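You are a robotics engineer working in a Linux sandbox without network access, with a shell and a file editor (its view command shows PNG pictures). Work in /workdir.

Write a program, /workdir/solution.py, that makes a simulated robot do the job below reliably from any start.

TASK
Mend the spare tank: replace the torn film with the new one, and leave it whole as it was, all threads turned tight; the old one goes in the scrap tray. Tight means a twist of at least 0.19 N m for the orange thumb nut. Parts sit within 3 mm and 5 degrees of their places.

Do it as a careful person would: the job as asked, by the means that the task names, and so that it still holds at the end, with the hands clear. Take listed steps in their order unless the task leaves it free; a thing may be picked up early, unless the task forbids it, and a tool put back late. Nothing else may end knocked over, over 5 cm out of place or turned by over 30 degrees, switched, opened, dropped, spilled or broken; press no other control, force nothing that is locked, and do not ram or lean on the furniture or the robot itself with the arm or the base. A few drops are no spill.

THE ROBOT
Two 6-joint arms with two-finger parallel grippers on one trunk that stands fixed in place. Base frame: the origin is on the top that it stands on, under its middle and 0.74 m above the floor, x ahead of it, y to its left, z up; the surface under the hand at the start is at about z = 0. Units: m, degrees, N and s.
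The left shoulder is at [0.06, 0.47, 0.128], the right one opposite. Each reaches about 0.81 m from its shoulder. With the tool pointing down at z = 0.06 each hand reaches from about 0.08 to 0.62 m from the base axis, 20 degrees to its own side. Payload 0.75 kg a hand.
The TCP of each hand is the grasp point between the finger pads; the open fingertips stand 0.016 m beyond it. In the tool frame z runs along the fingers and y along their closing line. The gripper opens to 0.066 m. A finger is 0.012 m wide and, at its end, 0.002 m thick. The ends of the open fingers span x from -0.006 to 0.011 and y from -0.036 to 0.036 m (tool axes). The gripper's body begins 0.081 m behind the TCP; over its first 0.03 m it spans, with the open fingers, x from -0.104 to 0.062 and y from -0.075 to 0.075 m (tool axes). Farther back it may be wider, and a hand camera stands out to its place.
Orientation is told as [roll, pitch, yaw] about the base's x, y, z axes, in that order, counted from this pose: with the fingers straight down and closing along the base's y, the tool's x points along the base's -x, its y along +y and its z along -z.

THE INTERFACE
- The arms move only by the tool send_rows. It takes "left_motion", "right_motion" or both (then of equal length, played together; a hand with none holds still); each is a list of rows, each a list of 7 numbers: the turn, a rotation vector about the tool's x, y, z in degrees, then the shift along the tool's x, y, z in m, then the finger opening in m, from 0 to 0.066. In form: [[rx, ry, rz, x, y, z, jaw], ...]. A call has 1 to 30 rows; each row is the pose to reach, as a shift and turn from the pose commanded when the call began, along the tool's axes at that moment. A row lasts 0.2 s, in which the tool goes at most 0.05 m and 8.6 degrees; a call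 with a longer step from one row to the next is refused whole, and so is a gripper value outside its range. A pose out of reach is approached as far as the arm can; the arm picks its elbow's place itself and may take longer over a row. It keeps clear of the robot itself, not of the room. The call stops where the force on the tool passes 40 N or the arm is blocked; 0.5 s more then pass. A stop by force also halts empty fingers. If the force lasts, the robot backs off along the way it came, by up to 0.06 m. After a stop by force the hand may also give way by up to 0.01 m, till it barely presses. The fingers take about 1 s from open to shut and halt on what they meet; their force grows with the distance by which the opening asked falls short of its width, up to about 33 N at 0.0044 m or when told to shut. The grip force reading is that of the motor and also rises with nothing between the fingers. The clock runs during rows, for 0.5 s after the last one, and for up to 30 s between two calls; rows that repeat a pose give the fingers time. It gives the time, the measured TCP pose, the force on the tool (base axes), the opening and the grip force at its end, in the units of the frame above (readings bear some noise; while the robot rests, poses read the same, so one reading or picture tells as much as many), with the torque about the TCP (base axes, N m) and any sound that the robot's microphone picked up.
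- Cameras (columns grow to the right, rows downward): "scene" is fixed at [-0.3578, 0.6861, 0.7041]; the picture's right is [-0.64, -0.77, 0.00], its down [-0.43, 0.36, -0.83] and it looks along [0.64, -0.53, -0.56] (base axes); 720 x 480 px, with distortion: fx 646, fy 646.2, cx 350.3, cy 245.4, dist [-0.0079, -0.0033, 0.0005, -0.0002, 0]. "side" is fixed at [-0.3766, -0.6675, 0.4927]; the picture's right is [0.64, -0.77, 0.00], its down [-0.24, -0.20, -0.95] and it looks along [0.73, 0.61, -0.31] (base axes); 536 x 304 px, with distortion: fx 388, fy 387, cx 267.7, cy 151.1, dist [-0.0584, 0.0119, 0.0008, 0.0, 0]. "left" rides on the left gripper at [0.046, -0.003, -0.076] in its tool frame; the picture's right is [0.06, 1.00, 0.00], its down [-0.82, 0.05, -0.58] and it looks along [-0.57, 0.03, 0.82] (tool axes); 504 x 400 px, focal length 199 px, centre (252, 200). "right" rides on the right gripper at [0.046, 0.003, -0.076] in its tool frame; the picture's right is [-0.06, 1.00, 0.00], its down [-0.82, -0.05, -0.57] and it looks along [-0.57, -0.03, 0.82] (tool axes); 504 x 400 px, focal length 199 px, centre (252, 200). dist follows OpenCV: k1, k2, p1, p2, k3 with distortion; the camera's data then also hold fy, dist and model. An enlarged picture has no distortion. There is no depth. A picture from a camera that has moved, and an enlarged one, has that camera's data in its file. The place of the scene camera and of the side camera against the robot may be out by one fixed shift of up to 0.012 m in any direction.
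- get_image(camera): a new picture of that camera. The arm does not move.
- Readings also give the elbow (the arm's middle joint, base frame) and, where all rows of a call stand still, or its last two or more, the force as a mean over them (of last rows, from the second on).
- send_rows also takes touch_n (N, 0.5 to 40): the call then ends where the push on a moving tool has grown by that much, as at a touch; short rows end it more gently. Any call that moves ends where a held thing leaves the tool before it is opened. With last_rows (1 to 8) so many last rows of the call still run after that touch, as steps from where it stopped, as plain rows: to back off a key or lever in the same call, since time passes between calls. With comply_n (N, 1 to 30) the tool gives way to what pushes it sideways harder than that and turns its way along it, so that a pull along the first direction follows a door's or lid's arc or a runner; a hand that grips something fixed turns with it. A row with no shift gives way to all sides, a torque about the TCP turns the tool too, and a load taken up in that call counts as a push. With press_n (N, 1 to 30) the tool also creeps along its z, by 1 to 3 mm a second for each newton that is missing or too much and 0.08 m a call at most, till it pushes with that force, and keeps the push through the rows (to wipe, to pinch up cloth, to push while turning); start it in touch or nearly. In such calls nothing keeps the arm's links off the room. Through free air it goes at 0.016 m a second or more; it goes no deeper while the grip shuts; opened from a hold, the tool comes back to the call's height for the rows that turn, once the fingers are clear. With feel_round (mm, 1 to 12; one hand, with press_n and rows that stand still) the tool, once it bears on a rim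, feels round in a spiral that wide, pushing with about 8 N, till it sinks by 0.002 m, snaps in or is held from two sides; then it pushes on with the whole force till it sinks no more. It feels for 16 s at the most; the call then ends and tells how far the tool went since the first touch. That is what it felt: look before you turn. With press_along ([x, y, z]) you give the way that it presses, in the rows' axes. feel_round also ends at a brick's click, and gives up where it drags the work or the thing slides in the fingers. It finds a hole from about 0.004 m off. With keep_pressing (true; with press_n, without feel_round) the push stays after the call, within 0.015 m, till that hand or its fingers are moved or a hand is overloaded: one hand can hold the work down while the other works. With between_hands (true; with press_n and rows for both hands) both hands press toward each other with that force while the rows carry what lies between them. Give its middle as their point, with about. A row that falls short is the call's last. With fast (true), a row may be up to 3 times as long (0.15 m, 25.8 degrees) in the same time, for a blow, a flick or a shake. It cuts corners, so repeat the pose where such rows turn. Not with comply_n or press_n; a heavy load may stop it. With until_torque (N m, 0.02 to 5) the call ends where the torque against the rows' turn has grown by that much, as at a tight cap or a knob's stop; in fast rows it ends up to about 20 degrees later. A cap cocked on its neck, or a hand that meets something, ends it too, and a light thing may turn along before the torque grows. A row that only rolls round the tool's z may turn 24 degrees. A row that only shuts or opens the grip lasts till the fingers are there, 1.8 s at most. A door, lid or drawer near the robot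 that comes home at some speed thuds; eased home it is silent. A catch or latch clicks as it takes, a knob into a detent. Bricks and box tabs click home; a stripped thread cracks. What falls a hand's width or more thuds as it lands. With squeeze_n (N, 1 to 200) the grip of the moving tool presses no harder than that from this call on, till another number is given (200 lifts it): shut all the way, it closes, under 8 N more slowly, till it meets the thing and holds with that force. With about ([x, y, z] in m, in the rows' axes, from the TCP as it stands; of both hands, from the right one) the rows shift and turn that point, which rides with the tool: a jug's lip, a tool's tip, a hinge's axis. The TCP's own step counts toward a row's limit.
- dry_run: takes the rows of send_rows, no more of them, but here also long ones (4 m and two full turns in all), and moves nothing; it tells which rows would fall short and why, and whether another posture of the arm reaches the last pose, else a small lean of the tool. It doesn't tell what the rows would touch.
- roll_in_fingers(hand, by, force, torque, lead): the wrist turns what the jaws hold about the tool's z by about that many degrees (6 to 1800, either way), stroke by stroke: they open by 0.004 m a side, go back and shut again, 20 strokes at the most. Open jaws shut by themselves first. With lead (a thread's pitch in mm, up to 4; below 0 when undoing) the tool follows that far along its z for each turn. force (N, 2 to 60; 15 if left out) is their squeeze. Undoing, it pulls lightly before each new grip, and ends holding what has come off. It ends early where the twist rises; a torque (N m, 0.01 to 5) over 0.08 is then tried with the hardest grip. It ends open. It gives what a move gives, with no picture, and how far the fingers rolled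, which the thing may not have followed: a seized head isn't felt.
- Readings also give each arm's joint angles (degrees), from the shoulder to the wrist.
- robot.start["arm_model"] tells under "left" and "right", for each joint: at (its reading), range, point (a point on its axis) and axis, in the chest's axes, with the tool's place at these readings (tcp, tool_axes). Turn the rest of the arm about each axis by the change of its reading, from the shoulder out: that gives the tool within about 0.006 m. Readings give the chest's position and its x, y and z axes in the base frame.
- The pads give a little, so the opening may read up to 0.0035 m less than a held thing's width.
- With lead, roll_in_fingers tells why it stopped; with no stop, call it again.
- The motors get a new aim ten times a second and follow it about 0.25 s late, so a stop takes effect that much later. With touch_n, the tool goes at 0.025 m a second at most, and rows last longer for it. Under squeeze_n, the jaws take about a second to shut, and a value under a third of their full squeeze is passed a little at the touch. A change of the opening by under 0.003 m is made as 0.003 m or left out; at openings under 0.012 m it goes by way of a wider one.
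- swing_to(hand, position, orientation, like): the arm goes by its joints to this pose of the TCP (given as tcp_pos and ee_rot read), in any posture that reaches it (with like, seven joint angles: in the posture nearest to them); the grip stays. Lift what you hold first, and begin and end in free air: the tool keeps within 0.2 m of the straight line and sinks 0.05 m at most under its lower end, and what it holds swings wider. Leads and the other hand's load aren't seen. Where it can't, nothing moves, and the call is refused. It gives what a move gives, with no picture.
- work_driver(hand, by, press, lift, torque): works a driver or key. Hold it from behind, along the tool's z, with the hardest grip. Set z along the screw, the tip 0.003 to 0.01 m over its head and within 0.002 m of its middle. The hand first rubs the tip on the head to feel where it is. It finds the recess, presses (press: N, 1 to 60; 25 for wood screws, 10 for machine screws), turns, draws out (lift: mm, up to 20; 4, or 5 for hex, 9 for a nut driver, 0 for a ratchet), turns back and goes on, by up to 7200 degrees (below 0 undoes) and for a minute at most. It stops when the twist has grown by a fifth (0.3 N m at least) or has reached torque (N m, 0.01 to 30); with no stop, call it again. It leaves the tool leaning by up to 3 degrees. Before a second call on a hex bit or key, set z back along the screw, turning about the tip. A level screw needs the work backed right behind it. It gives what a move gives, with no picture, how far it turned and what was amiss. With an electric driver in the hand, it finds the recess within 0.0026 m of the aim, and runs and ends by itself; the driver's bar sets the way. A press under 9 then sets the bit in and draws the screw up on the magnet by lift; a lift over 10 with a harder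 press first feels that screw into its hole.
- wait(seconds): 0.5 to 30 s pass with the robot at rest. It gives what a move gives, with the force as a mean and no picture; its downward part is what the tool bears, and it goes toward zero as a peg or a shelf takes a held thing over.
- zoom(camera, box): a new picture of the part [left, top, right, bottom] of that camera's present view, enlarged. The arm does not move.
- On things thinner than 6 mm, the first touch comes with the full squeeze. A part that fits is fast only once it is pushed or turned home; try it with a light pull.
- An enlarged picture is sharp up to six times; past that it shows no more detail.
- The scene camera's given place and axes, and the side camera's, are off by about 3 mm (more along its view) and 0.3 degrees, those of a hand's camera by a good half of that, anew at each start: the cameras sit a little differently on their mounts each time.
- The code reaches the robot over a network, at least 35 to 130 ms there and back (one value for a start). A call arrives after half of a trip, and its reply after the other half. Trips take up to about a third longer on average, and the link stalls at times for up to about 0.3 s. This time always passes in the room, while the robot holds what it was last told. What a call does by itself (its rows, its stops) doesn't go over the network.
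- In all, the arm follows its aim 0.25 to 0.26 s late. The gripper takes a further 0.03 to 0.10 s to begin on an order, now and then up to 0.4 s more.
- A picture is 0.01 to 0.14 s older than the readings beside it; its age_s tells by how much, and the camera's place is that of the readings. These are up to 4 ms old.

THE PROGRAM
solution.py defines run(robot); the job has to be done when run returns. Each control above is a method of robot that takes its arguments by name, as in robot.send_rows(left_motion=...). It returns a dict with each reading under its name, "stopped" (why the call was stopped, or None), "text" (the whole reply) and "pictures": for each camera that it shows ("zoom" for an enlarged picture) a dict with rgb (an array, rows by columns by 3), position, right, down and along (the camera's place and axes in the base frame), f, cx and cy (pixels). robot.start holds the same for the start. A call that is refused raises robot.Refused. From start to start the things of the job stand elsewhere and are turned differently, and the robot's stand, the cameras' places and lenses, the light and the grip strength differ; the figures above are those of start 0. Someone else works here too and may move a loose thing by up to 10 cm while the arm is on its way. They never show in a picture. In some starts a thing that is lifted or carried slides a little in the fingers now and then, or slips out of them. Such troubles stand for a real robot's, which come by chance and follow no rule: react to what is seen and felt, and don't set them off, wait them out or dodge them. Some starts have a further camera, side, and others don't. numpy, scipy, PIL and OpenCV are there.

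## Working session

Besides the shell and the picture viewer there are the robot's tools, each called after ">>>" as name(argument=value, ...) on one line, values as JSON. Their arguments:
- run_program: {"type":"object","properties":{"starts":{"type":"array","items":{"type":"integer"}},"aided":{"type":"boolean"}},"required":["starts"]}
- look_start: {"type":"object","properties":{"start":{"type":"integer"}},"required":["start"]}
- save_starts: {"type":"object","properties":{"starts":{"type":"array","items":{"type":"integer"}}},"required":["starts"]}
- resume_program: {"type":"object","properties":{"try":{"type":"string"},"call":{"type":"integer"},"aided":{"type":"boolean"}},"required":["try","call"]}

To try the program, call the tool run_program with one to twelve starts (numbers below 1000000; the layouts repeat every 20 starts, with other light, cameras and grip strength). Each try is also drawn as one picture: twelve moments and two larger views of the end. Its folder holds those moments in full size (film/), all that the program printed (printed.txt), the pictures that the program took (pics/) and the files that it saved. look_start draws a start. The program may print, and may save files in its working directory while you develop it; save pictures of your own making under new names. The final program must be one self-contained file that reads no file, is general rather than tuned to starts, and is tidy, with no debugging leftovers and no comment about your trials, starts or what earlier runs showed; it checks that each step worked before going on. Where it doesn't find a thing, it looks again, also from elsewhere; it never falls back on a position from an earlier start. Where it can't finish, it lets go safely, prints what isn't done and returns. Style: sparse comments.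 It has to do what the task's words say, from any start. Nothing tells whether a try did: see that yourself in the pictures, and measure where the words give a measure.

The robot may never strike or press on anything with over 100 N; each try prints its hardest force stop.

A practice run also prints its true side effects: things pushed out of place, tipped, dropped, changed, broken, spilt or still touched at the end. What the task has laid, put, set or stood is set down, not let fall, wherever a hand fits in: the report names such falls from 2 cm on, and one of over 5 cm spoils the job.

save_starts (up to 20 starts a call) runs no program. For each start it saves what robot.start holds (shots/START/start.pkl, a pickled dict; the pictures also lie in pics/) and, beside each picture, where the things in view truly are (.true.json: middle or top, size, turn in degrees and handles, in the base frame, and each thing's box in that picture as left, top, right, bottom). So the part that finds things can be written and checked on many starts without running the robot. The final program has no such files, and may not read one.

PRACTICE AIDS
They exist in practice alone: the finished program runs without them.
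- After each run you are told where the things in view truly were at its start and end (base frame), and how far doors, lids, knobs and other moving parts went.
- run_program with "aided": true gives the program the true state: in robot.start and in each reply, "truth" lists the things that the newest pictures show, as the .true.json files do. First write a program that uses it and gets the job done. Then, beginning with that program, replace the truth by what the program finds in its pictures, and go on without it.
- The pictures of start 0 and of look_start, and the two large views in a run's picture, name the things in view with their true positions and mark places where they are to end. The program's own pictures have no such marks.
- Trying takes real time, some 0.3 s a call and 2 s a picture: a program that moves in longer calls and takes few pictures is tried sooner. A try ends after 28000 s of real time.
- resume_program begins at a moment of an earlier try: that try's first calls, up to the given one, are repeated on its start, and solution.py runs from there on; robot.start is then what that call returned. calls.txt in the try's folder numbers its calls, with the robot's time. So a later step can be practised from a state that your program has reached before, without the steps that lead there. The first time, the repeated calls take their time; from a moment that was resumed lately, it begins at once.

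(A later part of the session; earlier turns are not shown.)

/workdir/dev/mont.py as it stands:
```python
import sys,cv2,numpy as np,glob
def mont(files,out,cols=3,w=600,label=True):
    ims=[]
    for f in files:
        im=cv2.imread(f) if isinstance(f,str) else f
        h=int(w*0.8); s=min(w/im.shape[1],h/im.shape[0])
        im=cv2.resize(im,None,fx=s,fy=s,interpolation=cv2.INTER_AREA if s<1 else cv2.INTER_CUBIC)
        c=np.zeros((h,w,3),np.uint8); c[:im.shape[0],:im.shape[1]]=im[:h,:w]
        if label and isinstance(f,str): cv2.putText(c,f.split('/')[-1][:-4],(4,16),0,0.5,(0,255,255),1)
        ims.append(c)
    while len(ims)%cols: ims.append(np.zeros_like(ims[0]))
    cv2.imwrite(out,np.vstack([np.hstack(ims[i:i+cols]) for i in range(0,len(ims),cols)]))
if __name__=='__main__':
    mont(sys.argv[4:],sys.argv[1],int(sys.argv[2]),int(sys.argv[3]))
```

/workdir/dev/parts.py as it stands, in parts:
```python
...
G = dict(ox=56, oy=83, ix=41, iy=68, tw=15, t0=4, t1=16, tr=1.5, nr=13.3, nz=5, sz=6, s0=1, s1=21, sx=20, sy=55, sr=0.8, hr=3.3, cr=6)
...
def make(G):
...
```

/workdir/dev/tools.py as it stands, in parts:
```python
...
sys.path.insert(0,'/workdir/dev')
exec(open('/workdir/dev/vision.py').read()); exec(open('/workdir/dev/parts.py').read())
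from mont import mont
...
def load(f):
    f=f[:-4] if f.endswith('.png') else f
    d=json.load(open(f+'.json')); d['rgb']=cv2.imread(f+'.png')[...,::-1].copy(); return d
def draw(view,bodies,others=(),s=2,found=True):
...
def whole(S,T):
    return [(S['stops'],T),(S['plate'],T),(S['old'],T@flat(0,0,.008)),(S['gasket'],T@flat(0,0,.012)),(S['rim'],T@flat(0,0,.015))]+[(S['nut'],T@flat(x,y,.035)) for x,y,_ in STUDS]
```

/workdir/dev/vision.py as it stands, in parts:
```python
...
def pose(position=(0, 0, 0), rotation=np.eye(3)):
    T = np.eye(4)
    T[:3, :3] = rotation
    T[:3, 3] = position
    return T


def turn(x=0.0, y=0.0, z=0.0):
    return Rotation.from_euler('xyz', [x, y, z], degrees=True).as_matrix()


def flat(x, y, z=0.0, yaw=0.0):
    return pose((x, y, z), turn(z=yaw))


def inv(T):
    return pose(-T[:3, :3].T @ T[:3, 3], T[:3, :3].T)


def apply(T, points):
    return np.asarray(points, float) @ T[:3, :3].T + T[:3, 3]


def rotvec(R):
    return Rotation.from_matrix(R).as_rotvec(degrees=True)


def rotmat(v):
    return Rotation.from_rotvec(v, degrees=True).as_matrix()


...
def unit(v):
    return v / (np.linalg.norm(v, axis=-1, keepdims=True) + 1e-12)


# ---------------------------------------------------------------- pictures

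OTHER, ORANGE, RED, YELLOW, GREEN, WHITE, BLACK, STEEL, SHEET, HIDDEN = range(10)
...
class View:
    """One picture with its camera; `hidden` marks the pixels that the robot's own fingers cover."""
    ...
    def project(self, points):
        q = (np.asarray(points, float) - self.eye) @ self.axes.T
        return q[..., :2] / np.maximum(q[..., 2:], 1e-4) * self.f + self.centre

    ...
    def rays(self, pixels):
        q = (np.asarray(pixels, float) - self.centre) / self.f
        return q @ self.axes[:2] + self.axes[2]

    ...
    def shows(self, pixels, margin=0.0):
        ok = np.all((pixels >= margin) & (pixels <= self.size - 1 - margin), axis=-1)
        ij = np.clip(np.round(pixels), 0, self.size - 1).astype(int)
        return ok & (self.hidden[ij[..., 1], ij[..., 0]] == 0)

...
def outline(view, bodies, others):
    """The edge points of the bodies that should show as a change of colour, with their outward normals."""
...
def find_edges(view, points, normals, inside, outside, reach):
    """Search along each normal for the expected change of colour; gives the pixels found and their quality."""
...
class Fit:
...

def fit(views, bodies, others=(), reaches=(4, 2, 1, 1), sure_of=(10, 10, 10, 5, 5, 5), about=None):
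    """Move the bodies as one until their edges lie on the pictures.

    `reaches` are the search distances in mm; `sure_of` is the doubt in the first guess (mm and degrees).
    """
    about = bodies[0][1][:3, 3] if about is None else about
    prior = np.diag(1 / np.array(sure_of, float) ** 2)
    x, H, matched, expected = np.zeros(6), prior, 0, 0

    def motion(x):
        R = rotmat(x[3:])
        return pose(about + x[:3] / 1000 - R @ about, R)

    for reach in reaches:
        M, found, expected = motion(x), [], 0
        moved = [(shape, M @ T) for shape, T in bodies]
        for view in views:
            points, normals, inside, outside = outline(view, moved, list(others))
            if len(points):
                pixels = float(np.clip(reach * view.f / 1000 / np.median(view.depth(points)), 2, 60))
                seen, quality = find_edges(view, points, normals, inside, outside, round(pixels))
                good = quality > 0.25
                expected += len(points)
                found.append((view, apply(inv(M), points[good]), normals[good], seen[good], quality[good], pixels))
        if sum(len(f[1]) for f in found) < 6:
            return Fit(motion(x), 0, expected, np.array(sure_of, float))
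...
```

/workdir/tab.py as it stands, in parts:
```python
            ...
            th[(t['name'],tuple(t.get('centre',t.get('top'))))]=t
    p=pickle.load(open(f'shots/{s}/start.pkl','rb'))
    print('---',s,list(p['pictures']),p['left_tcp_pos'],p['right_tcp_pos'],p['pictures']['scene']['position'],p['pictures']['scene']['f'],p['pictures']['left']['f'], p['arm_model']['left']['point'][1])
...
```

```bash
cd /workdir; cat > dev/kin.py <<'E'
JOINTS = [0, 1, 3, 4, 5, 6]
DOWN = np.diag([-1.0, 1.0, -1.0])
class Chain:
    def __init__(self, model, chest):
        self.at = np.array(model['at'])[JOINTS]
        self.range = np.array(model['range'])[JOINTS]
        self.points = apply(chest, np.array(model['point'])[JOINTS])
        self.axes = unit(np.array(model['axis'])[JOINTS]) @ chest[:3, :3].T
        self.tool = chest @ pose(model['tcp'], Rotation.from_matrix(np.array(model['tool_axes']).T).as_matrix())
    def forward(self, q):
        T, axes, points = np.eye(4), [], []
        for R, axis, point in zip(rotmat(self.axes * (q - self.at)[:, None]), self.axes, self.points):
            axes.append(T[:3, :3] @ axis); points.append(apply(T, point))
            T = T @ pose(point - R @ point, R)
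        T = T @ self.tool
        axes = np.array(axes)
        return T, np.c_[np.cross(axes, T[:3, 3] - np.array(points)) * np.pi / 180, axes].T
    def inverse(self, goal, q):
        q = np.array(q, float)
        for _ in range(30):
            T, J = self.forward(q)
            e = np.r_[goal[:3, 3] - T[:3, 3], rotvec(goal[:3, :3] @ T[:3, :3].T)]
            step = np.linalg.solve(J, e)
            q += step / max(1, np.abs(step).max() / 20)
            if np.abs(step).max() < 1e-4: break
        return q
E
cat > dev/t3.py <<'E'
from tools import *
import pickle,re
exec(open('/workdir/dev/kin.py').read())
st=pickle.load(open('shots/0/start.pkl','rb'))
ch=Chain(st['arm_model']['right'],pose(st['chest position']))
log=pickle.load(open('runs/003_start0/log.pkl','rb'))
S=make(G)
for e in log:
    if e['tag'] not in 'gs': continue
    o=e['o']; q=np.array(o['right_joint angles'])[JOINTS]
    Tm=pose(o['right_tcp_pos'],turn(*o['right_ee_rot'])@DOWN)
    qm=ch.inverse(Tm,q); qc=ch.inverse(pose(e['cp'],e['cR']),q)
    v=View(e['pic']); T=flat(.242,.059,-.003,-1.2)
    r=fit([v],whole(S,T)[1:],reaches=(4,2,1,1)); T=r.motion@T
    true=flat(.24,.06)@inv(T)@Tm
    print(e['tag'],(qm-q).round(2),(qc-qm).round(2),((true[:3,3]-Tm[:3,3])*1000).round(1),rotvec(true[:3,:3]@Tm[:3,:3].T).round(2),round(r.share,2))
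ims=[e['pic']['rgb'][...,::-1] for e in log if e['tag'] in('f','fz')]
print([e['o']['right_opening'] for e in log if e['tag']=='f'])
mont([np.clip(i*1.6,0,255).astype(np.uint8) for i in ims[0:2]+ims[4:6]+ims[8:10]],'/tmp/a.png',2,700)
E
python3 dev/t3.py
```

```text
g [ 0.07 -0.01  0.05 -0.   -0.02  0.05] [ 0.13  0.6  -0.71  0.58  0.12 -1.  ] [-0.8  0.1  2.1] [ 0.7  -0.09  1.33] 0.46
g [-0.04  0.04  0.05 -0.06  0.03  0.07] [ 0.36 -1.12  0.69  0.59 -0.25  0.19] [-2.3  0.2  2.5] [0.93 0.08 1.38] 0.87
g [ 0.02  0.03  0.08  0.05  0.01 -0.01] [ 0.13  0.11 -0.25  0.6  -0.18  0.11] [-3.2  0.4  2.7] [0.98 0.04 1.38] 0.8
g [-0.02 -0.08  0.08  0.07  0.04  0.04] [ 0.29  0.09 -0.28  0.57 -0.23  0.28] [-3.1  0.3  3.1] [0.88 0.02 1.25] 0.53
s [-0.01 -0.06  0.02  0.    0.02  0.08] [-0.32 -1.13  0.57  0.52 -0.18 -0.56] [-1.8  0.1  1.3] [ 1.17 -0.34  1.24] 0.35
s [-0.04 -0.04  0.05  0.04 -0.06 -0.06] [-0.39 -0.72 -0.1   0.49  0.01 -0.22] [-1.8 -0.1  2. ] [ 1.03 -0.21  1.23] 0.33
s [ 0.06 -0.05  0.03 -0.07 -0.03  0.03] [-0.37 -0.37 -0.44  0.49  0.   -0.31] [-1.8  0.1  1.7] [ 1.03 -0.35  1.23] 0.35
s [ 0.05 -0.05  0.06 -0.07  0.02  0.03] [ 0.32 -0.71  0.19  0.5  -0.08  0.29] [-1.9  0.3  1.8] [ 1.02 -0.34  1.24] 0.36
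s [ 0.08 -0.02  0.03 -0.07 -0.07  0.06] [ 0.29 -0.97  0.46  0.49 -0.09  0.25] [-2.   0.   1.9] [ 1.01 -0.26  1.25] 0.33
s [ 0.04  0.01 -0.02 -0.05  0.07  0.11] [ 0.2  -1.21  0.66  0.47 -0.27  0.17] [-1.9 -0.   1.8] [ 1.07 -0.3   1.26] 0.36
s [ 0.04  0.08 -0.08 -0.05  0.06  0.12] [-0.28 -0.98  0.27  0.47 -0.12 -0.3 ] [-1.8  0.1  1.7] [ 1.09 -0.34  1.26] 0.35
s [ 0.    0.06  0.02  0.02 -0.02  0.05] [-0.03  0.17 -0.48  0.4  -0.02 -0.04] [-1.6 -0.   1.4] [ 1.13 -0.35  1.27] 0.38
s [-0.    0.03  0.02  0.01  0.01  0.05] [ 0.17  0.45 -0.67  0.41  0.12  0.16] [-1.8 -0.1  1.6] [ 1.15 -0.31  1.24] 0.37
s [ 0.04  0.05 -0.03 -0.02 -0.01  0.  ] [-0.07 -0.71  0.37  0.44 -0.12  0.01] [-1.9 -0.   1.7] [ 1.1  -0.32  1.25] 0.35
s [ 0.05  0.06  0.03 -0.05 -0.02  0.03] [-0.28 -1.25  0.67  0.48 -0.24 -0.21] [-2.  -0.1  1.6] [ 1.1  -0.27  1.26] 0.35
s [ 0.02 -0.08  0.1  -0.01 -0.1  -0.01] [-0.39 -0.95  0.2   0.44  0.06 -0.21] [-1.6  0.2  1.1] [ 1.14 -0.4   1.27] 0.36
s [ 0.02  0.05  0.02 -0.01 -0.04 -0.01] [-0.25 -0.24 -0.63  0.44  0.18 -0.07] [-1.7  0.1  1.5] [ 1.1  -0.34  1.24] 0.37
s [-0.01  0.08 -0.1   0.01  0.1   0.04] [-0.22 -0.59 -0.47  0.42 -0.08 -0.12] [-1.9  0.1  1.6] [ 1.04 -0.31  1.25] 0.38
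s [-0.01 -0.03  0.13  0.01 -0.12  0.03] [-0.22 -0.78 -0.49  0.41  0.14 -0.11] [-1.6  0.1  1.1] [ 1.12 -0.37  1.26] 0.39
s [-0.04 -0.06  0.06  0.02 -0.03  0.01] [-0.2  -0.46  0.27  0.4  -0.14 -0.1 ] [-1.8  0.1  1.3] [ 1.12 -0.37  1.26] 0.39
s [ 0.01 -0.07  0.01 -0.05 -0.01  0.08] [-0.24 -0.13  0.48  0.47 -0.15 -0.17] [-1.6  0.   1.2] [ 1.1  -0.4   1.24] 0.38
s [-0.04  0.03  0.05 -0.01  0.01  0.03] [-0.2   0.1   0.27  0.43 -0.03 -0.12] [-1.7 -0.2  1.2] [ 1.13 -0.37  1.27] 0.36
s [-0.02 -0.05  0.05  0.01 -0.05  0.04] [-0.21 -0.14 -0.15  0.41  0.19 -0.13] [-2.   0.2  1.6] [ 1.08 -0.31  1.23] 0.37
[0.0661, 0.0451, 0.03, 0.0151, 0.0]
```

View /tmp/a.png

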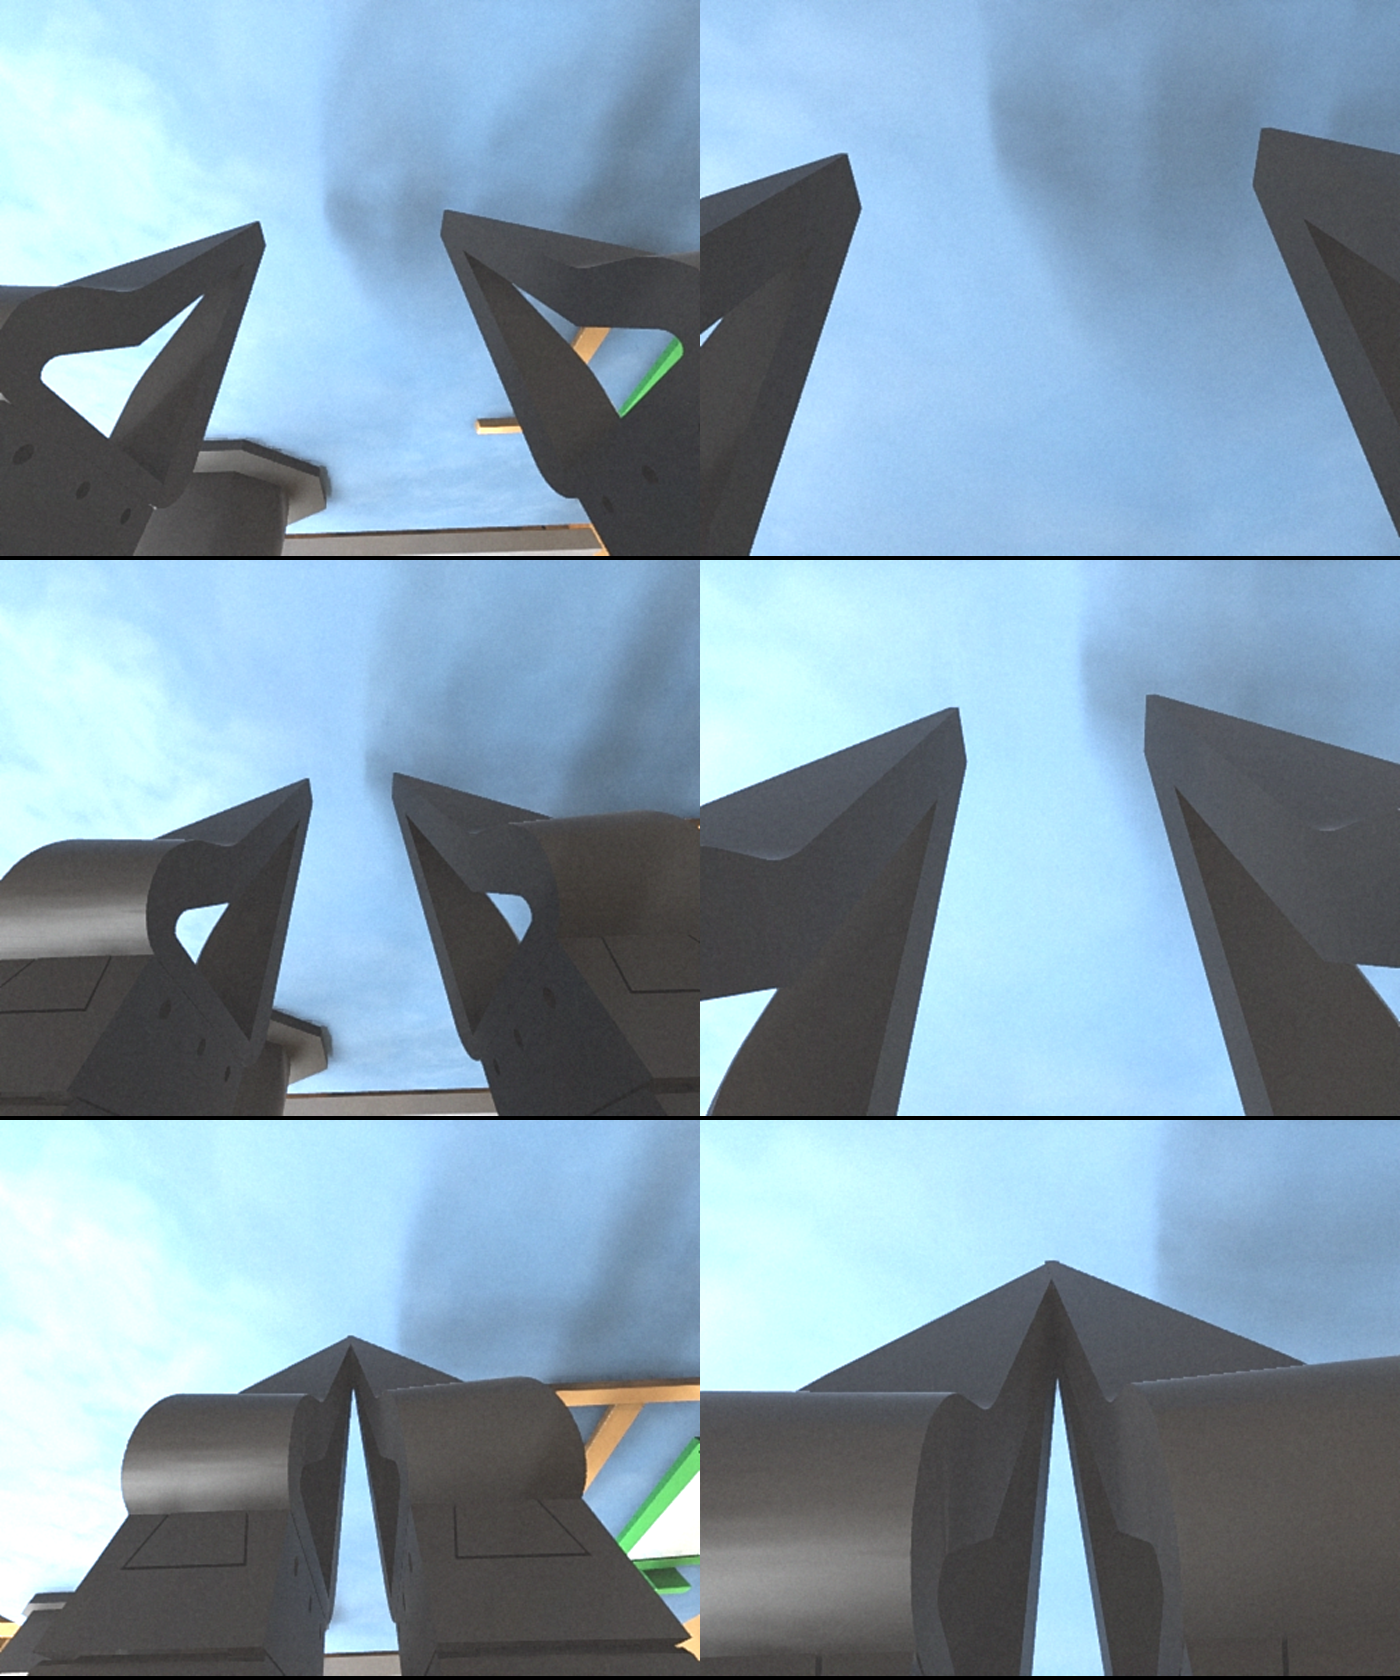

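```bash
cd /workdir; cat > dev/t4.py <<'E'
from tools import *
import pickle
from scipy.optimize import least_squares
DOWN=np.diag([-1.,1,-1])
def toolview(pic,o,side):
    T=pose(o[side+'_tcp_pos'],turn(*o[side+'_ee_rot'])@DOWN)
    v=View(pic); v.eye=apply(inv(T),v.eye); v.axes=v.axes@T[:3,:3]; return v
log=pickle.load(open('runs/003_start0/log.pkl','rb'))
vs=[(toolview(e['pic'],e['o'],'right'),e['o']['right_opening'],e['tag']) for e in log if e['tag'] in('f','fz')]
v=vs[0][0]; print(v.eye,v.axes)
pts={}
for n,(u,r,d,w) in dict(A=(445,210,97,66),B=(441,236,101.5,66),C=(545,488,74,66),D=(490,555,60,30),E=(465,261,50,0),F=(535,257,29,0),G=(585,290,29,0),H=(700,490,29,0)).items():
    p=v.eye+v.rays(np.array([u,r])*.72-.5)*d/1000; p[1]-=w/2000; pts[n]=p; print(n,p)
def edgepts(v,w,Q,reach):
    out=[]
    A,B,C,E=Q
    for s in(-1,1):
        for k,(a,b,t0,t1) in enumerate(((A,B,.15,.85),(B,C,.03,.6),(A,E,.03,.5))):
            t=np.linspace(t0,t1,30)[:,None]
            P=(a+(b-a)*t+[0,w/2,0])*[1,s,1]
            px=v.project(P); d=unit(px[-1]-px[0]); n=np.array([d[1],-d[0]])
            mid=v.project(((A+B)/2*.7+.15*(C+E)+[0,w/2,0])*[1,s,1])
            if n@(px[0]-mid)<0:n=-n
            ok=v.shows(px,5); P=P[ok]
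            if len(P)<2: continue
            N=np.tile(n,(len(P),1))
            seen,q=find_edges(v,P,N,np.full(len(P),BLACK),np.zeros(len(P),int),reach)
            out.append((s,k,t[ok][q>.3],seen[q>.3],n))
    return out
def res(v,w,Q,M,ep):
    A,B,C,E=Q; r=[]
    for s,k,t,seen,n in ep:
        a,b=((A,B),(B,C),(A,E))[k]
        pa,pb=v.project(apply(M,(np.array([a,b])+[0,w/2,0])*[1,s,1])); d=unit(pb-pa)
        r.append((seen-pa)@np.array([d[1],-d[0]]))
    return np.concatenate(r)
Q0=np.array([pts[k] for k in 'ABCE']); x=np.zeros(18)
use=[(v,w) for v,w,t in vs if t=='fz' and w>0.01]
def unpack(x): return Q0+x[:12].reshape(4,3)/1000,pose(x[12:15]/1000,rotmat(x[15:]))
for reach in(14,6,3):
    Q,M=unpack(x)
    eps=[]
    for v,w in use:
        e0,a0=v.eye.copy(),v.axes.copy(); v.eye=apply(inv(M),e0); v.axes=a0@M[:3,:3]
        eps.append(edgepts(v,w,Q,reach)); v.eye,v.axes=e0,a0
    f=lambda x:np.concatenate([res(v,w,*unpack(x),ep) for (v,w),ep in zip(use,eps)]+[x[:12]*.1,x[12:15]*[10,.1,10],x[15:]*[3,10,3]])
    r=least_squares(f,x,loss='soft_l1',f_scale=.3); x=r.x; print(np.median(abs(r.fun)),x.round(2))
Q,M=unpack(x); print(Q)
X=[]
for s in range(20):
    st=pickle.load(open(f'shots/{s}/start.pkl','rb'))
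    for side in('left','right'):
        v=toolview(st['pictures'][side],st,side); y=np.zeros(6); w=st[side+'_opening']
        for reach in(8,4,2):
            M=pose(y[:3]/1000,rotmat(y[3:])); e0,a0=v.eye.copy(),v.axes.copy(); v.eye=apply(inv(M),e0); v.axes=a0@M[:3,:3]
            ep=edgepts(v,w,Q,reach); v.eye,v.axes=e0,a0
            r=least_squares(lambda y:np.r_[res(v,w,Q,pose(y[:3]/1000,rotmat(y[3:])),ep),y[:3]*.1,y[3:]*3],y,loss='cauchy',f_scale=.3); y=r.x
        X.append(y)
        if s<4: print(s,side,v.eye,y.round(2),np.median(abs(r.fun)).round(2))
X=np.array(X); print(X[0::2].mean(0),X[1::2].mean(0),X.mean(0),X.std(0),abs(X-X.mean(0)).max(0))
print(Q+X.mean(0)[:3]*[1e-3,0,1e-3])
E
python3 dev/t4.py
```

```text
[ 0.0482  0.0029 -0.0771] [[-0.0587  0.9983 -0.0014]
 [-0.8158 -0.0488 -0.5762]
 [-0.5753 -0.0326  0.8173]]
A [0.0098 0.0012 0.0159]
B [0.0003 0.0007 0.0147]
C [-0.0434  0.0169 -0.0491]
D [-0.0372  0.0134 -0.0627]
E [ 0.0207  0.0222 -0.0345]
F [ 0.0321  0.0215 -0.0521]
G [ 0.029   0.0265 -0.0541]
H [ 0.0112  0.0375 -0.0662]
0.28638998155712886 [ 0.21 -1.29  0.76 -0.72 -0.87  1.93 17.89 -9.93 -1.59  1.36 -4.02 -0.57  0.    1.01  0.   -0.11 -0.   -0.23]
0.3259574424571827 [  0.19  -1.3    0.72  -0.73  -0.87   1.91  18.23 -10.08  -1.56  -3.     7.65   1.53   0.     1.03   0.    -0.06  -0.    -0.18]
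0.3106394527224089 [  0.15  -1.31   0.74  -0.74  -0.87   1.91  18.26 -10.09  -1.56   0.05   0.04   0.03   0.     1.03   0.    -0.06  -0.    -0.2 ]
[[ 0.01   -0.0001  0.0166]
 [-0.0004 -0.0002  0.0166]
 [-0.0251  0.0068 -0.0506]
 [ 0.0207  0.0222 -0.0344]]
0 left [ 0.0463 -0.0017 -0.0753] [-0.77  2.59 -1.15  0.62 -0.    0.55] 0.13
0 right [ 0.0461  0.0047 -0.0769] [-1.64  1.63  1.17 -0.99  0.01 -2.31] 0.13
1 left [ 0.0473 -0.003  -0.0753] [-0.84 -1.2   0.17  0.08  0.31  0.32] 0.1
1 right [ 0.0477  0.0021 -0.0768] [ 0.03 -0.6  -0.91 -0.06  0.04 -0.12] 0.11
2 left [ 0.0468 -0.0012 -0.0752] [-2.47  0.33  1.76  0.04  0.05  0.24] 0.12
2 right [ 0.0467  0.0051 -0.0772] [-2.06  4.14 -1.15  0.01  0.4  -0.17] 0.1
3 left [ 0.0455 -0.0018 -0.0752] [-1.93  0.38  0.25  0.29  0.    0.09] 0.12
3 right [ 0.0452  0.0041 -0.077 ] [-1.57  1.44 -2.36 -1.37 -0.53 -3.06] 0.1
[-0.658   0.4783 -0.913   0.1758  0.027   0.0918] [-0.9955  0.5058 -0.8826 -0.3882  0.0778 -0.7406] [-0.8267  0.4921 -0.8978 -0.1062  0.0524 -0.3244] [1.6755 1.548  1.9357 0.4909 0.1725 0.9667] [4.2632 3.6472 5.3834 1.9128 0.5831 4.0516]
[[ 0.0091 -0.0001  0.0157]
 [-0.0012 -0.0002  0.0157]
 [-0.0259  0.0068 -0.0515]
 [ 0.0199  0.0222 -0.0353]]
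```

```bash
cd /workdir; cat > dev/t5.py <<'E'
from tools import *
import pickle
DOWN=np.diag([-1.,1,-1])
def toolview(pic,o,side):
    T=pose(o[side+'_tcp_pos'],turn(*o[side+'_ee_rot'])@DOWN)
    v=View(pic); v.eye=apply(inv(T),v.eye); v.axes=v.axes@T[:3,:3]; return v
log=pickle.load(open('runs/003_start0/log.pkl','rb'))
for e in log[8:18]:
    v=toolview(e['pic'],e['o'],'right'); print(e['o']['right_ee_rot'],v.eye,v.axes[0],v.axes[2])
ims=[]
for s in range(12):
    st=pickle.load(open(f'shots/{s}/start.pkl','rb'))
    v=toolview(st['pictures']['right'],st,'right'); print(s,v.eye,v.axes[0],v.axes[2])
    im=cv2.resize(st['pictures']['right']['rgb'][135:185,170:340,::-1],None,fx=4,fy=4,interpolation=cv2.INTER_CUBIC)
    for x in(80,600): im[:,x]=(0,255,0)
    im[80]=(0,255,0); ims.append(im)
cv2.imwrite('/tmp/a.png',np.vstack([np.hstack(ims[i:i+2]) for i in range(0,12,2)]))
E
python3 dev/t5.py
```

```text
[0.7, 0.4, -90.4] [ 0.0479  0.0031 -0.0766] [-0.059   0.9983 -0.0005] [-0.5746 -0.0335  0.8177]
[0.7, 0.4, -90.4] [ 0.0479  0.0031 -0.0766] [-0.059   0.9983 -0.0005] [-0.5746 -0.0335  0.8177]
[-0.5, 0.2, 89.1] [ 0.0445  0.0024 -0.077 ] [-0.0579  0.9983 -0.0001] [-0.5739 -0.0332  0.8183]
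[-0.8, 0.3, 45.1] [ 0.0451  0.004  -0.0767] [-0.0613  0.9981  0.0001] [-0.5735 -0.0353  0.8185]
[-0.4, -0.5, 0.2] [ 0.0461  0.0049 -0.0771] [-0.061   0.9981  0.    ] [-0.5748 -0.0352  0.8176]
[-0.5, -0.5, 0.1] [ 0.0463  0.0053 -0.0765] [-0.0596  0.9982  0.    ] [-0.5752 -0.0344  0.8173]
[-0.8, 0.4, 44.9] [ 0.0451  0.0034 -0.0764] [-0.0547  0.9985  0.0006] [-0.5735 -0.032   0.8186]
[-0.8, 0.5, 45.3] [ 0.0448  0.004  -0.0768] [-0.0603  0.9982  0.001 ] [-0.5735 -0.0355  0.8184]
[-0.8, 0.5, 45.2] [ 0.045   0.0038 -0.0768] [-0.0589  0.9983  0.0005] [-0.5736 -0.0343  0.8184]
[-0.7, 0.3, 45.1] [ 0.0452  0.0037 -0.0768] [-0.059   0.9983  0.0004] [-0.5735 -0.0342  0.8185]
0 [ 0.0461  0.0047 -0.0769] [-0.0597  0.9982  0.0011] [-0.574  -0.0352  0.8181]
1 [ 0.0477  0.0021 -0.0768] [-0.0593  0.9982  0.0015] [-0.5738 -0.0353  0.8183]
2 [ 0.0467  0.0051 -0.0772] [-0.0593  0.9982 -0.0005] [-0.5736 -0.0337  0.8184]
3 [ 0.0452  0.0041 -0.077 ] [-0.0604  0.9982  0.0016] [-0.5748 -0.0361  0.8175]
4 [ 0.0478  0.0038 -0.0767] [-0.0578  0.9983 -0.0004] [-0.5741 -0.0329  0.8181]
5 [ 0.0466  0.0049 -0.0769] [-0.0592  0.9982  0.0002] [-0.5741 -0.0342  0.8181]
6 [ 0.047   0.0049 -0.0771] [-0.0609  0.9981 -0.0013] [-0.5746 -0.034   0.8178]
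7 [ 0.0482  0.0019 -0.0767] [-0.0604  0.9982 -0.0003] [-0.5734 -0.0344  0.8186]
8 [ 0.0482  0.003  -0.077 ] [-0.0587  0.9983 -0.0004] [-0.5738 -0.0334  0.8183]
9 [ 0.0469  0.0012 -0.0767] [-0.0603  0.9982 -0.0017] [-0.5742 -0.0333  0.818 ]
10 [ 0.048   0.0041 -0.0768] [-0.06    0.9982  0.0003] [-0.5742 -0.0348  0.8179]
11 [ 0.0487  0.0023 -0.077 ] [-0.0584  0.9983  0.0008] [-0.5736 -0.0342  0.8184]
```

View /tmp/a.png

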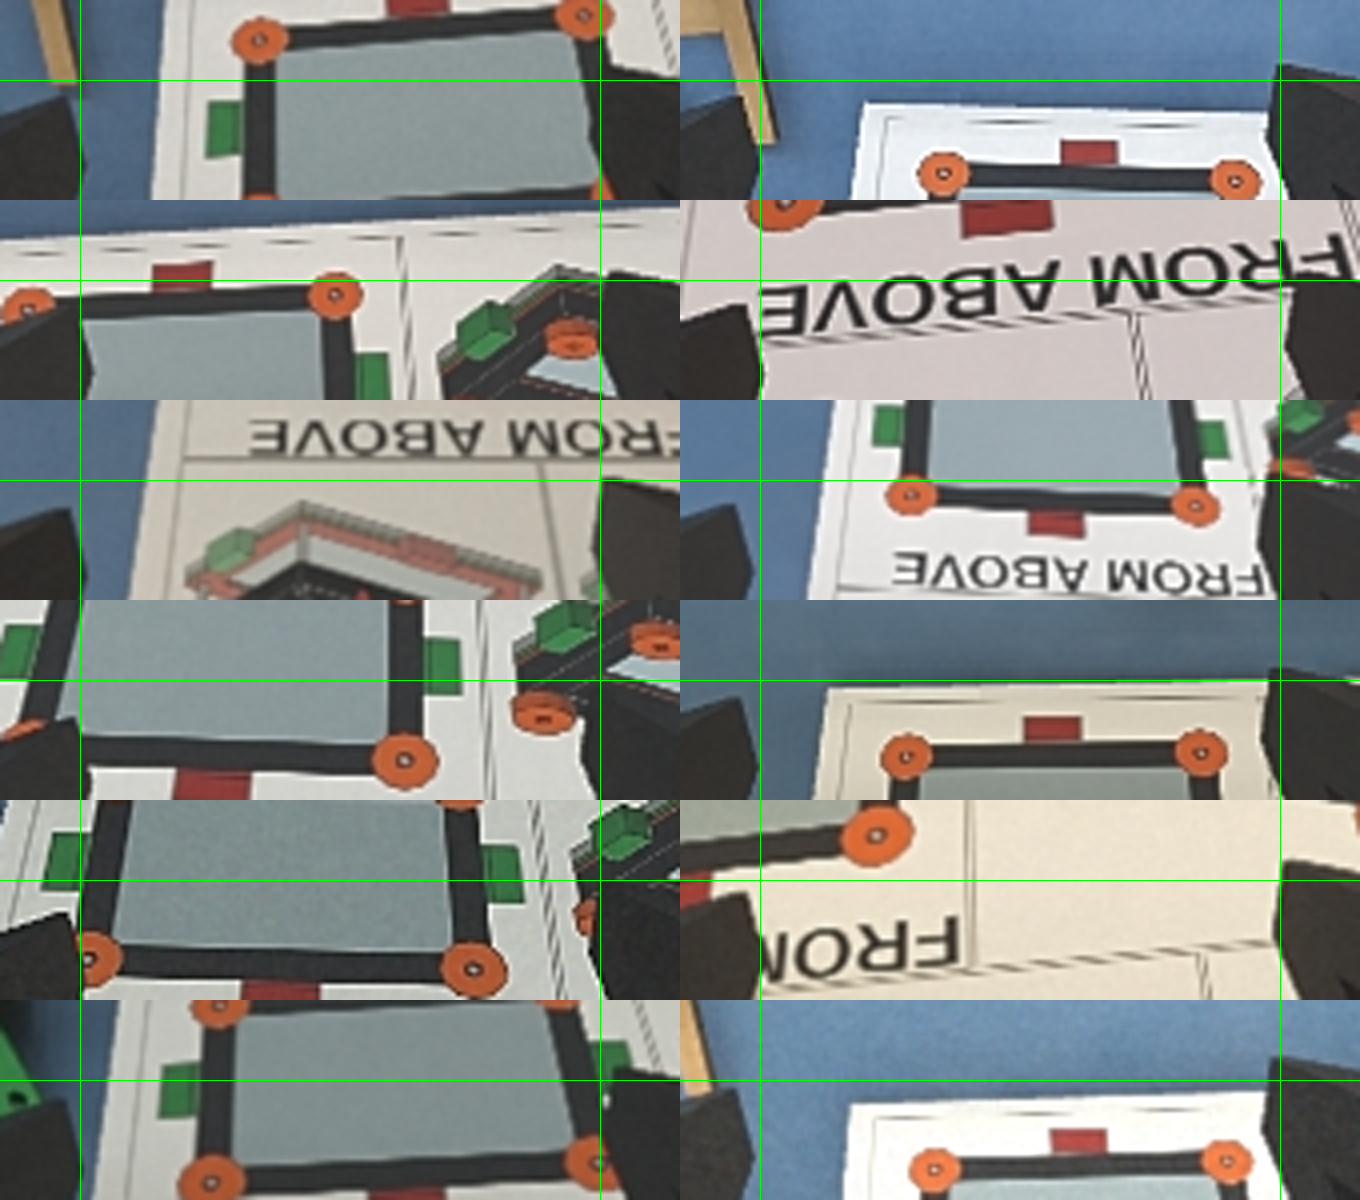

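```bash
cd /workdir; python3 - <<'E'
import re
s=open('dev/vision.py').read()
s=s.replace("sure_of=(10, 10, 10, 5, 5, 5), about=None):","sure_of=(10, 10, 10, 5, 5, 5), about=None, edges=outline):")
s=s.replace("inside, outside = outline(view, moved, list(others))","inside, outside = edges(view, moved, list(others))")
open('dev/vision.py','w').write(s)
E
cat > dev/hand.py <<'E'


# ---------------------------------------------------------------- the fingers as their camera sees them

DOWN = np.diag([-1.0, 1.0, -1.0])
# Outline of one shut finger in the tool frame: the tip's two corners, then round the blade and its knuckle.
FINGER = np.array([[9.1, -0.1, 15.7], [-1.2, -0.2, 15.7], [-25.9, 6.8, -51.5], [-38, 12, -63], [-12, 2, -75],
                   [11, 39, -67], [29, 27, -54], [32, 22, -52], [19.9, 22.2, -35.3]]) / 1000


def finger(T, opening, side):
    return apply(T, (FINGER + (0, opening / 2, 0)) * (1, side, 1))


def hide_fingers(view, T, opening):
    for side in (-1, 1):
        polygon = np.clip(view.project(finger(T, opening, side)), -2e4, 2e4)
        cv2.fillPoly(view.hidden, [np.round(polygon).astype(np.int32)], 1)
    grow = 2 * round(view.f / 70) + 1
    view.hidden = cv2.dilate(view.hidden, np.ones((grow, grow), np.uint8))


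def finger_edges(view, bodies, _):
    opening, T = bodies[0]
    points, normals = [], []
    for side in (-1, 1):
        corners = finger(T, opening, side)
        middle = view.project(0.35 * (corners[0] + corners[1]) + 0.15 * (corners[2] + corners[-1]))
        for a, b, start, end in ((0, 1, 0.15, 0.85), (1, 2, 0.03, 0.45), (0, -1, 0.03, 0.4)):
            line = corners[a] + (corners[b] - corners[a]) * np.linspace(start, end, 30)[:, None]
            first, last = view.project(line[[0, -1]])
            normal = unit(last - first)[::-1] * (1, -1)
            points += list(line)
            normals += [normal * np.sign(normal @ (first - middle))] * len(line)
    seen = view.shows(view.project(points), 4)
    return np.array(points)[seen], np.array(normals)[seen], np.full(seen.sum(), BLACK), np.full(seen.sum(), OTHER)
E
cat >> dev/tools.py <<'E'
exec(open('/workdir/dev/hand.py').read())
import pickle
MOUNT={'right':pose([.046,.003,-.076],Rotation.from_matrix(np.array([[-.0595,.9982,0],[-.8165,-.0487,-.575],[-.574,-.034,.818]]).T).as_matrix()),
'left':pose([.046,-.003,-.076],Rotation.from_matrix(np.array([[.0595,.9982,0],[-.8165,.0487,-.575],[-.574,.034,.818]]).T).as_matrix())}
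def tcp(o,side): return pose(o[side+'_tcp_pos'],turn(*o[side+'_ee_rot'])@DOWN)
def hview(pic,T,mount,opening=None):
    v=View(pic); C=T@mount; v.eye=C[:3,3]; v.axes=C[:3,:3].T
    if opening is not None: hide_fingers(v,T,opening)
    return v
E
cat > dev/t6.py <<'E'
from tools import *
X=[]
for s in range(20):
    st=pickle.load(open(f'shots/{s}/start.pkl','rb'))
    for side in('left','right'):
        v=hview(st['pictures'][side],np.eye(4),MOUNT[side])
        r=fit([v],[(st[side+'_opening'],np.eye(4))],reaches=(4,2,1,1),sure_of=(3,3,3,.2,.2,.2),edges=finger_edges)
        X.append([*r.motion[:3,3]*1000,*rotvec(r.motion[:3,:3]),r.share])
X=np.array(X); g=X[X[:,6]>.7]; print(len(g),g.mean(0),g.std(0),X[0::2].mean(0),X[1::2].mean(0))
log=pickle.load(open('runs/003_start0/log.pkl','rb'))
for e in log[:8]:
    v=hview(e['pic'],np.eye(4),MOUNT['right'])
    r=fit([v],[(e['o']['right_opening'],np.eye(4))],reaches=(4,2,1,1),sure_of=(3,3,3,.2,.2,.2),edges=finger_edges)
    print(e['tag'],r.motion[:3,3]*1000,rotvec(r.motion[:3,:3]),r.share)
    if e is log[1]: mount=inv(r.motion)@MOUNT['right']
mont([draw(hview(e['pic'],np.eye(4),mount,e['o']['right_opening']),[]) for e in log[0:10:4]],'/tmp/a.png',3,500)
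vs=[hview(e['pic'],tcp(e['o'],'right'),mount,.066) for e in log if e['tag']=='g']+[View(load('runs/002_start0/pics/019_zoom'))]
G.update(t0=3,s1=17,sx=26,sy=53)
Ts=[flat(.24,.06)]*len(vs)
def cost(G):
    S=make(G); c=[]
    for v,T in zip(vs,Ts):
        P,N,a,b=outline(v,whole(S,T),[]); seen,q=find_edges(v,P,N,a,b,8)
        e=((seen-v.project(P))*N).sum(1); c.append(np.where(q>.25,np.log1p((e/.5)**2),4.)[q>.25])
    return np.concatenate(c).mean()
for it,st in enumerate((1,.5,.25,.1)):
    S=make(G); Ts=[fit([v],whole(S,T),reaches=(6,3,1,1) if it==0 else (1,.5)).motion@T for v,T in zip(vs,Ts)]
    c0=cost(G)
    for k in G:
        if k in('hr',): continue
        for d in(st,-st):
            while True:
                H=dict(G); H[k]+=d
                if H[k]<0.01: break
                c=cost(H)
                if c<c0-1e-3: G.update(H); c0=c
                else: break
    print(round(c0,3),{k:round(v,2) for k,v in G.items()})
S=make(G)
for T in Ts: print(T[:3,3],rotvec(T[:3,:3]))
mont([draw(v,whole(S,T)) for v,T in zip(vs,Ts)][1:],'/tmp/b.png',2,800)
E
time python3 dev/t6.py
```

```text
39 [-0.7016  0.2452 -0.4189  0.0014  0.0111 -0.0076  0.9137] [1.3134 1.2501 1.6908 0.0439 0.0139 0.0657 0.068 ] [-0.5864 -0.1493 -0.7256  0.0166  0.0081  0.0116  0.9153] [-0.8745  0.5934 -0.086  -0.0155  0.0143 -0.0253  0.8822]
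f [-1.3148  0.969   1.5037] [ 0.0584  0.0199 -0.1548] 1.0
fz [-1.3486  0.9745  1.7623] [ 0.0139  0.0645 -0.1544] 1.0
f [-1.2198  0.9918  1.4003] [ 0.0644  0.018  -0.143 ] 1.0
fz [-1.3017  0.9899  1.7228] [ 0.0314  0.0449 -0.1521] 1.0
f [-0.9485  1.0148  0.9405] [ 0.0522  0.0126 -0.1067] 1.0
fz [-1.0866  1.0117  1.384 ] [ 0.0235  0.0201 -0.1293] 1.0
f [-0.6818  1.0424  0.4326] [ 0.0416  0.0071 -0.0573] 0.9888888888888889
fz [-1.1036  1.0208  1.5793] [ 0.0429 -0.0036 -0.0696] 1.0
0.332 {'ox': 56, 'oy': 83, 'ix': 41, 'iy': 68, 'tw': 15, 't0': 3, 't1': 16, 'tr': 1.5, 'nr': 13.3, 'nz': 5, 'sz': 6, 's0': 1, 's1': 17, 'sx': 26, 'sy': 56, 'sr': 1.8, 'hr': 3.3, 'cr': 6}
0.263 {'ox': 56, 'oy': 83, 'ix': 41, 'iy': 68, 'tw': 15, 't0': 3, 't1': 16, 'tr': 1.5, 'nr': 13.3, 'nz': 5, 'sz': 7.0, 's0': 1.5, 's1': 17, 'sx': 22.5, 'sy': 56, 'sr': 1.8, 'hr': 3.3, 'cr': 6}
0.26 {'ox': 56, 'oy': 83, 'ix': 41, 'iy': 68, 'tw': 15, 't0': 3, 't1': 16, 'tr': 1.5, 'nr': 13.3, 'nz': 5, 'sz': 7.0, 's0': 1.5, 's1': 17, 'sx': 22.5, 'sy': 56, 'sr': 1.8, 'hr': 3.3, 'cr': 6}
0.251 {'ox': 56, 'oy': 83, 'ix': 41, 'iy': 68, 'tw': 15, 't0': 3.1, 't1': 16.1, 'tr': 1.5, 'nr': 13.3, 'nz': 4.9, 'sz': 7.0, 's0': 1.5, 's1': 17, 'sx': 22.5, 'sy': 56.1, 'sr': 1.8, 'hr': 3.3, 'cr': 6}
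[ 0.2448  0.0563 -0.0027] [-0.6156  0.1001 -1.5698]
[ 0.2455  0.0539 -0.0033] [-0.9386 -0.2133 -1.4739]
[ 0.2438  0.0531 -0.0032] [-0.8522 -0.0276 -1.3838]
[ 0.2423  0.0599 -0.0021] [-0.8091 -0.0414 -1.3518]
[ 0.2437  0.053  -0.002 ] [-0.086  -0.4056  0.0599]
real	0m36.112s
user	0m36.223s
sys	0m0.108s
```

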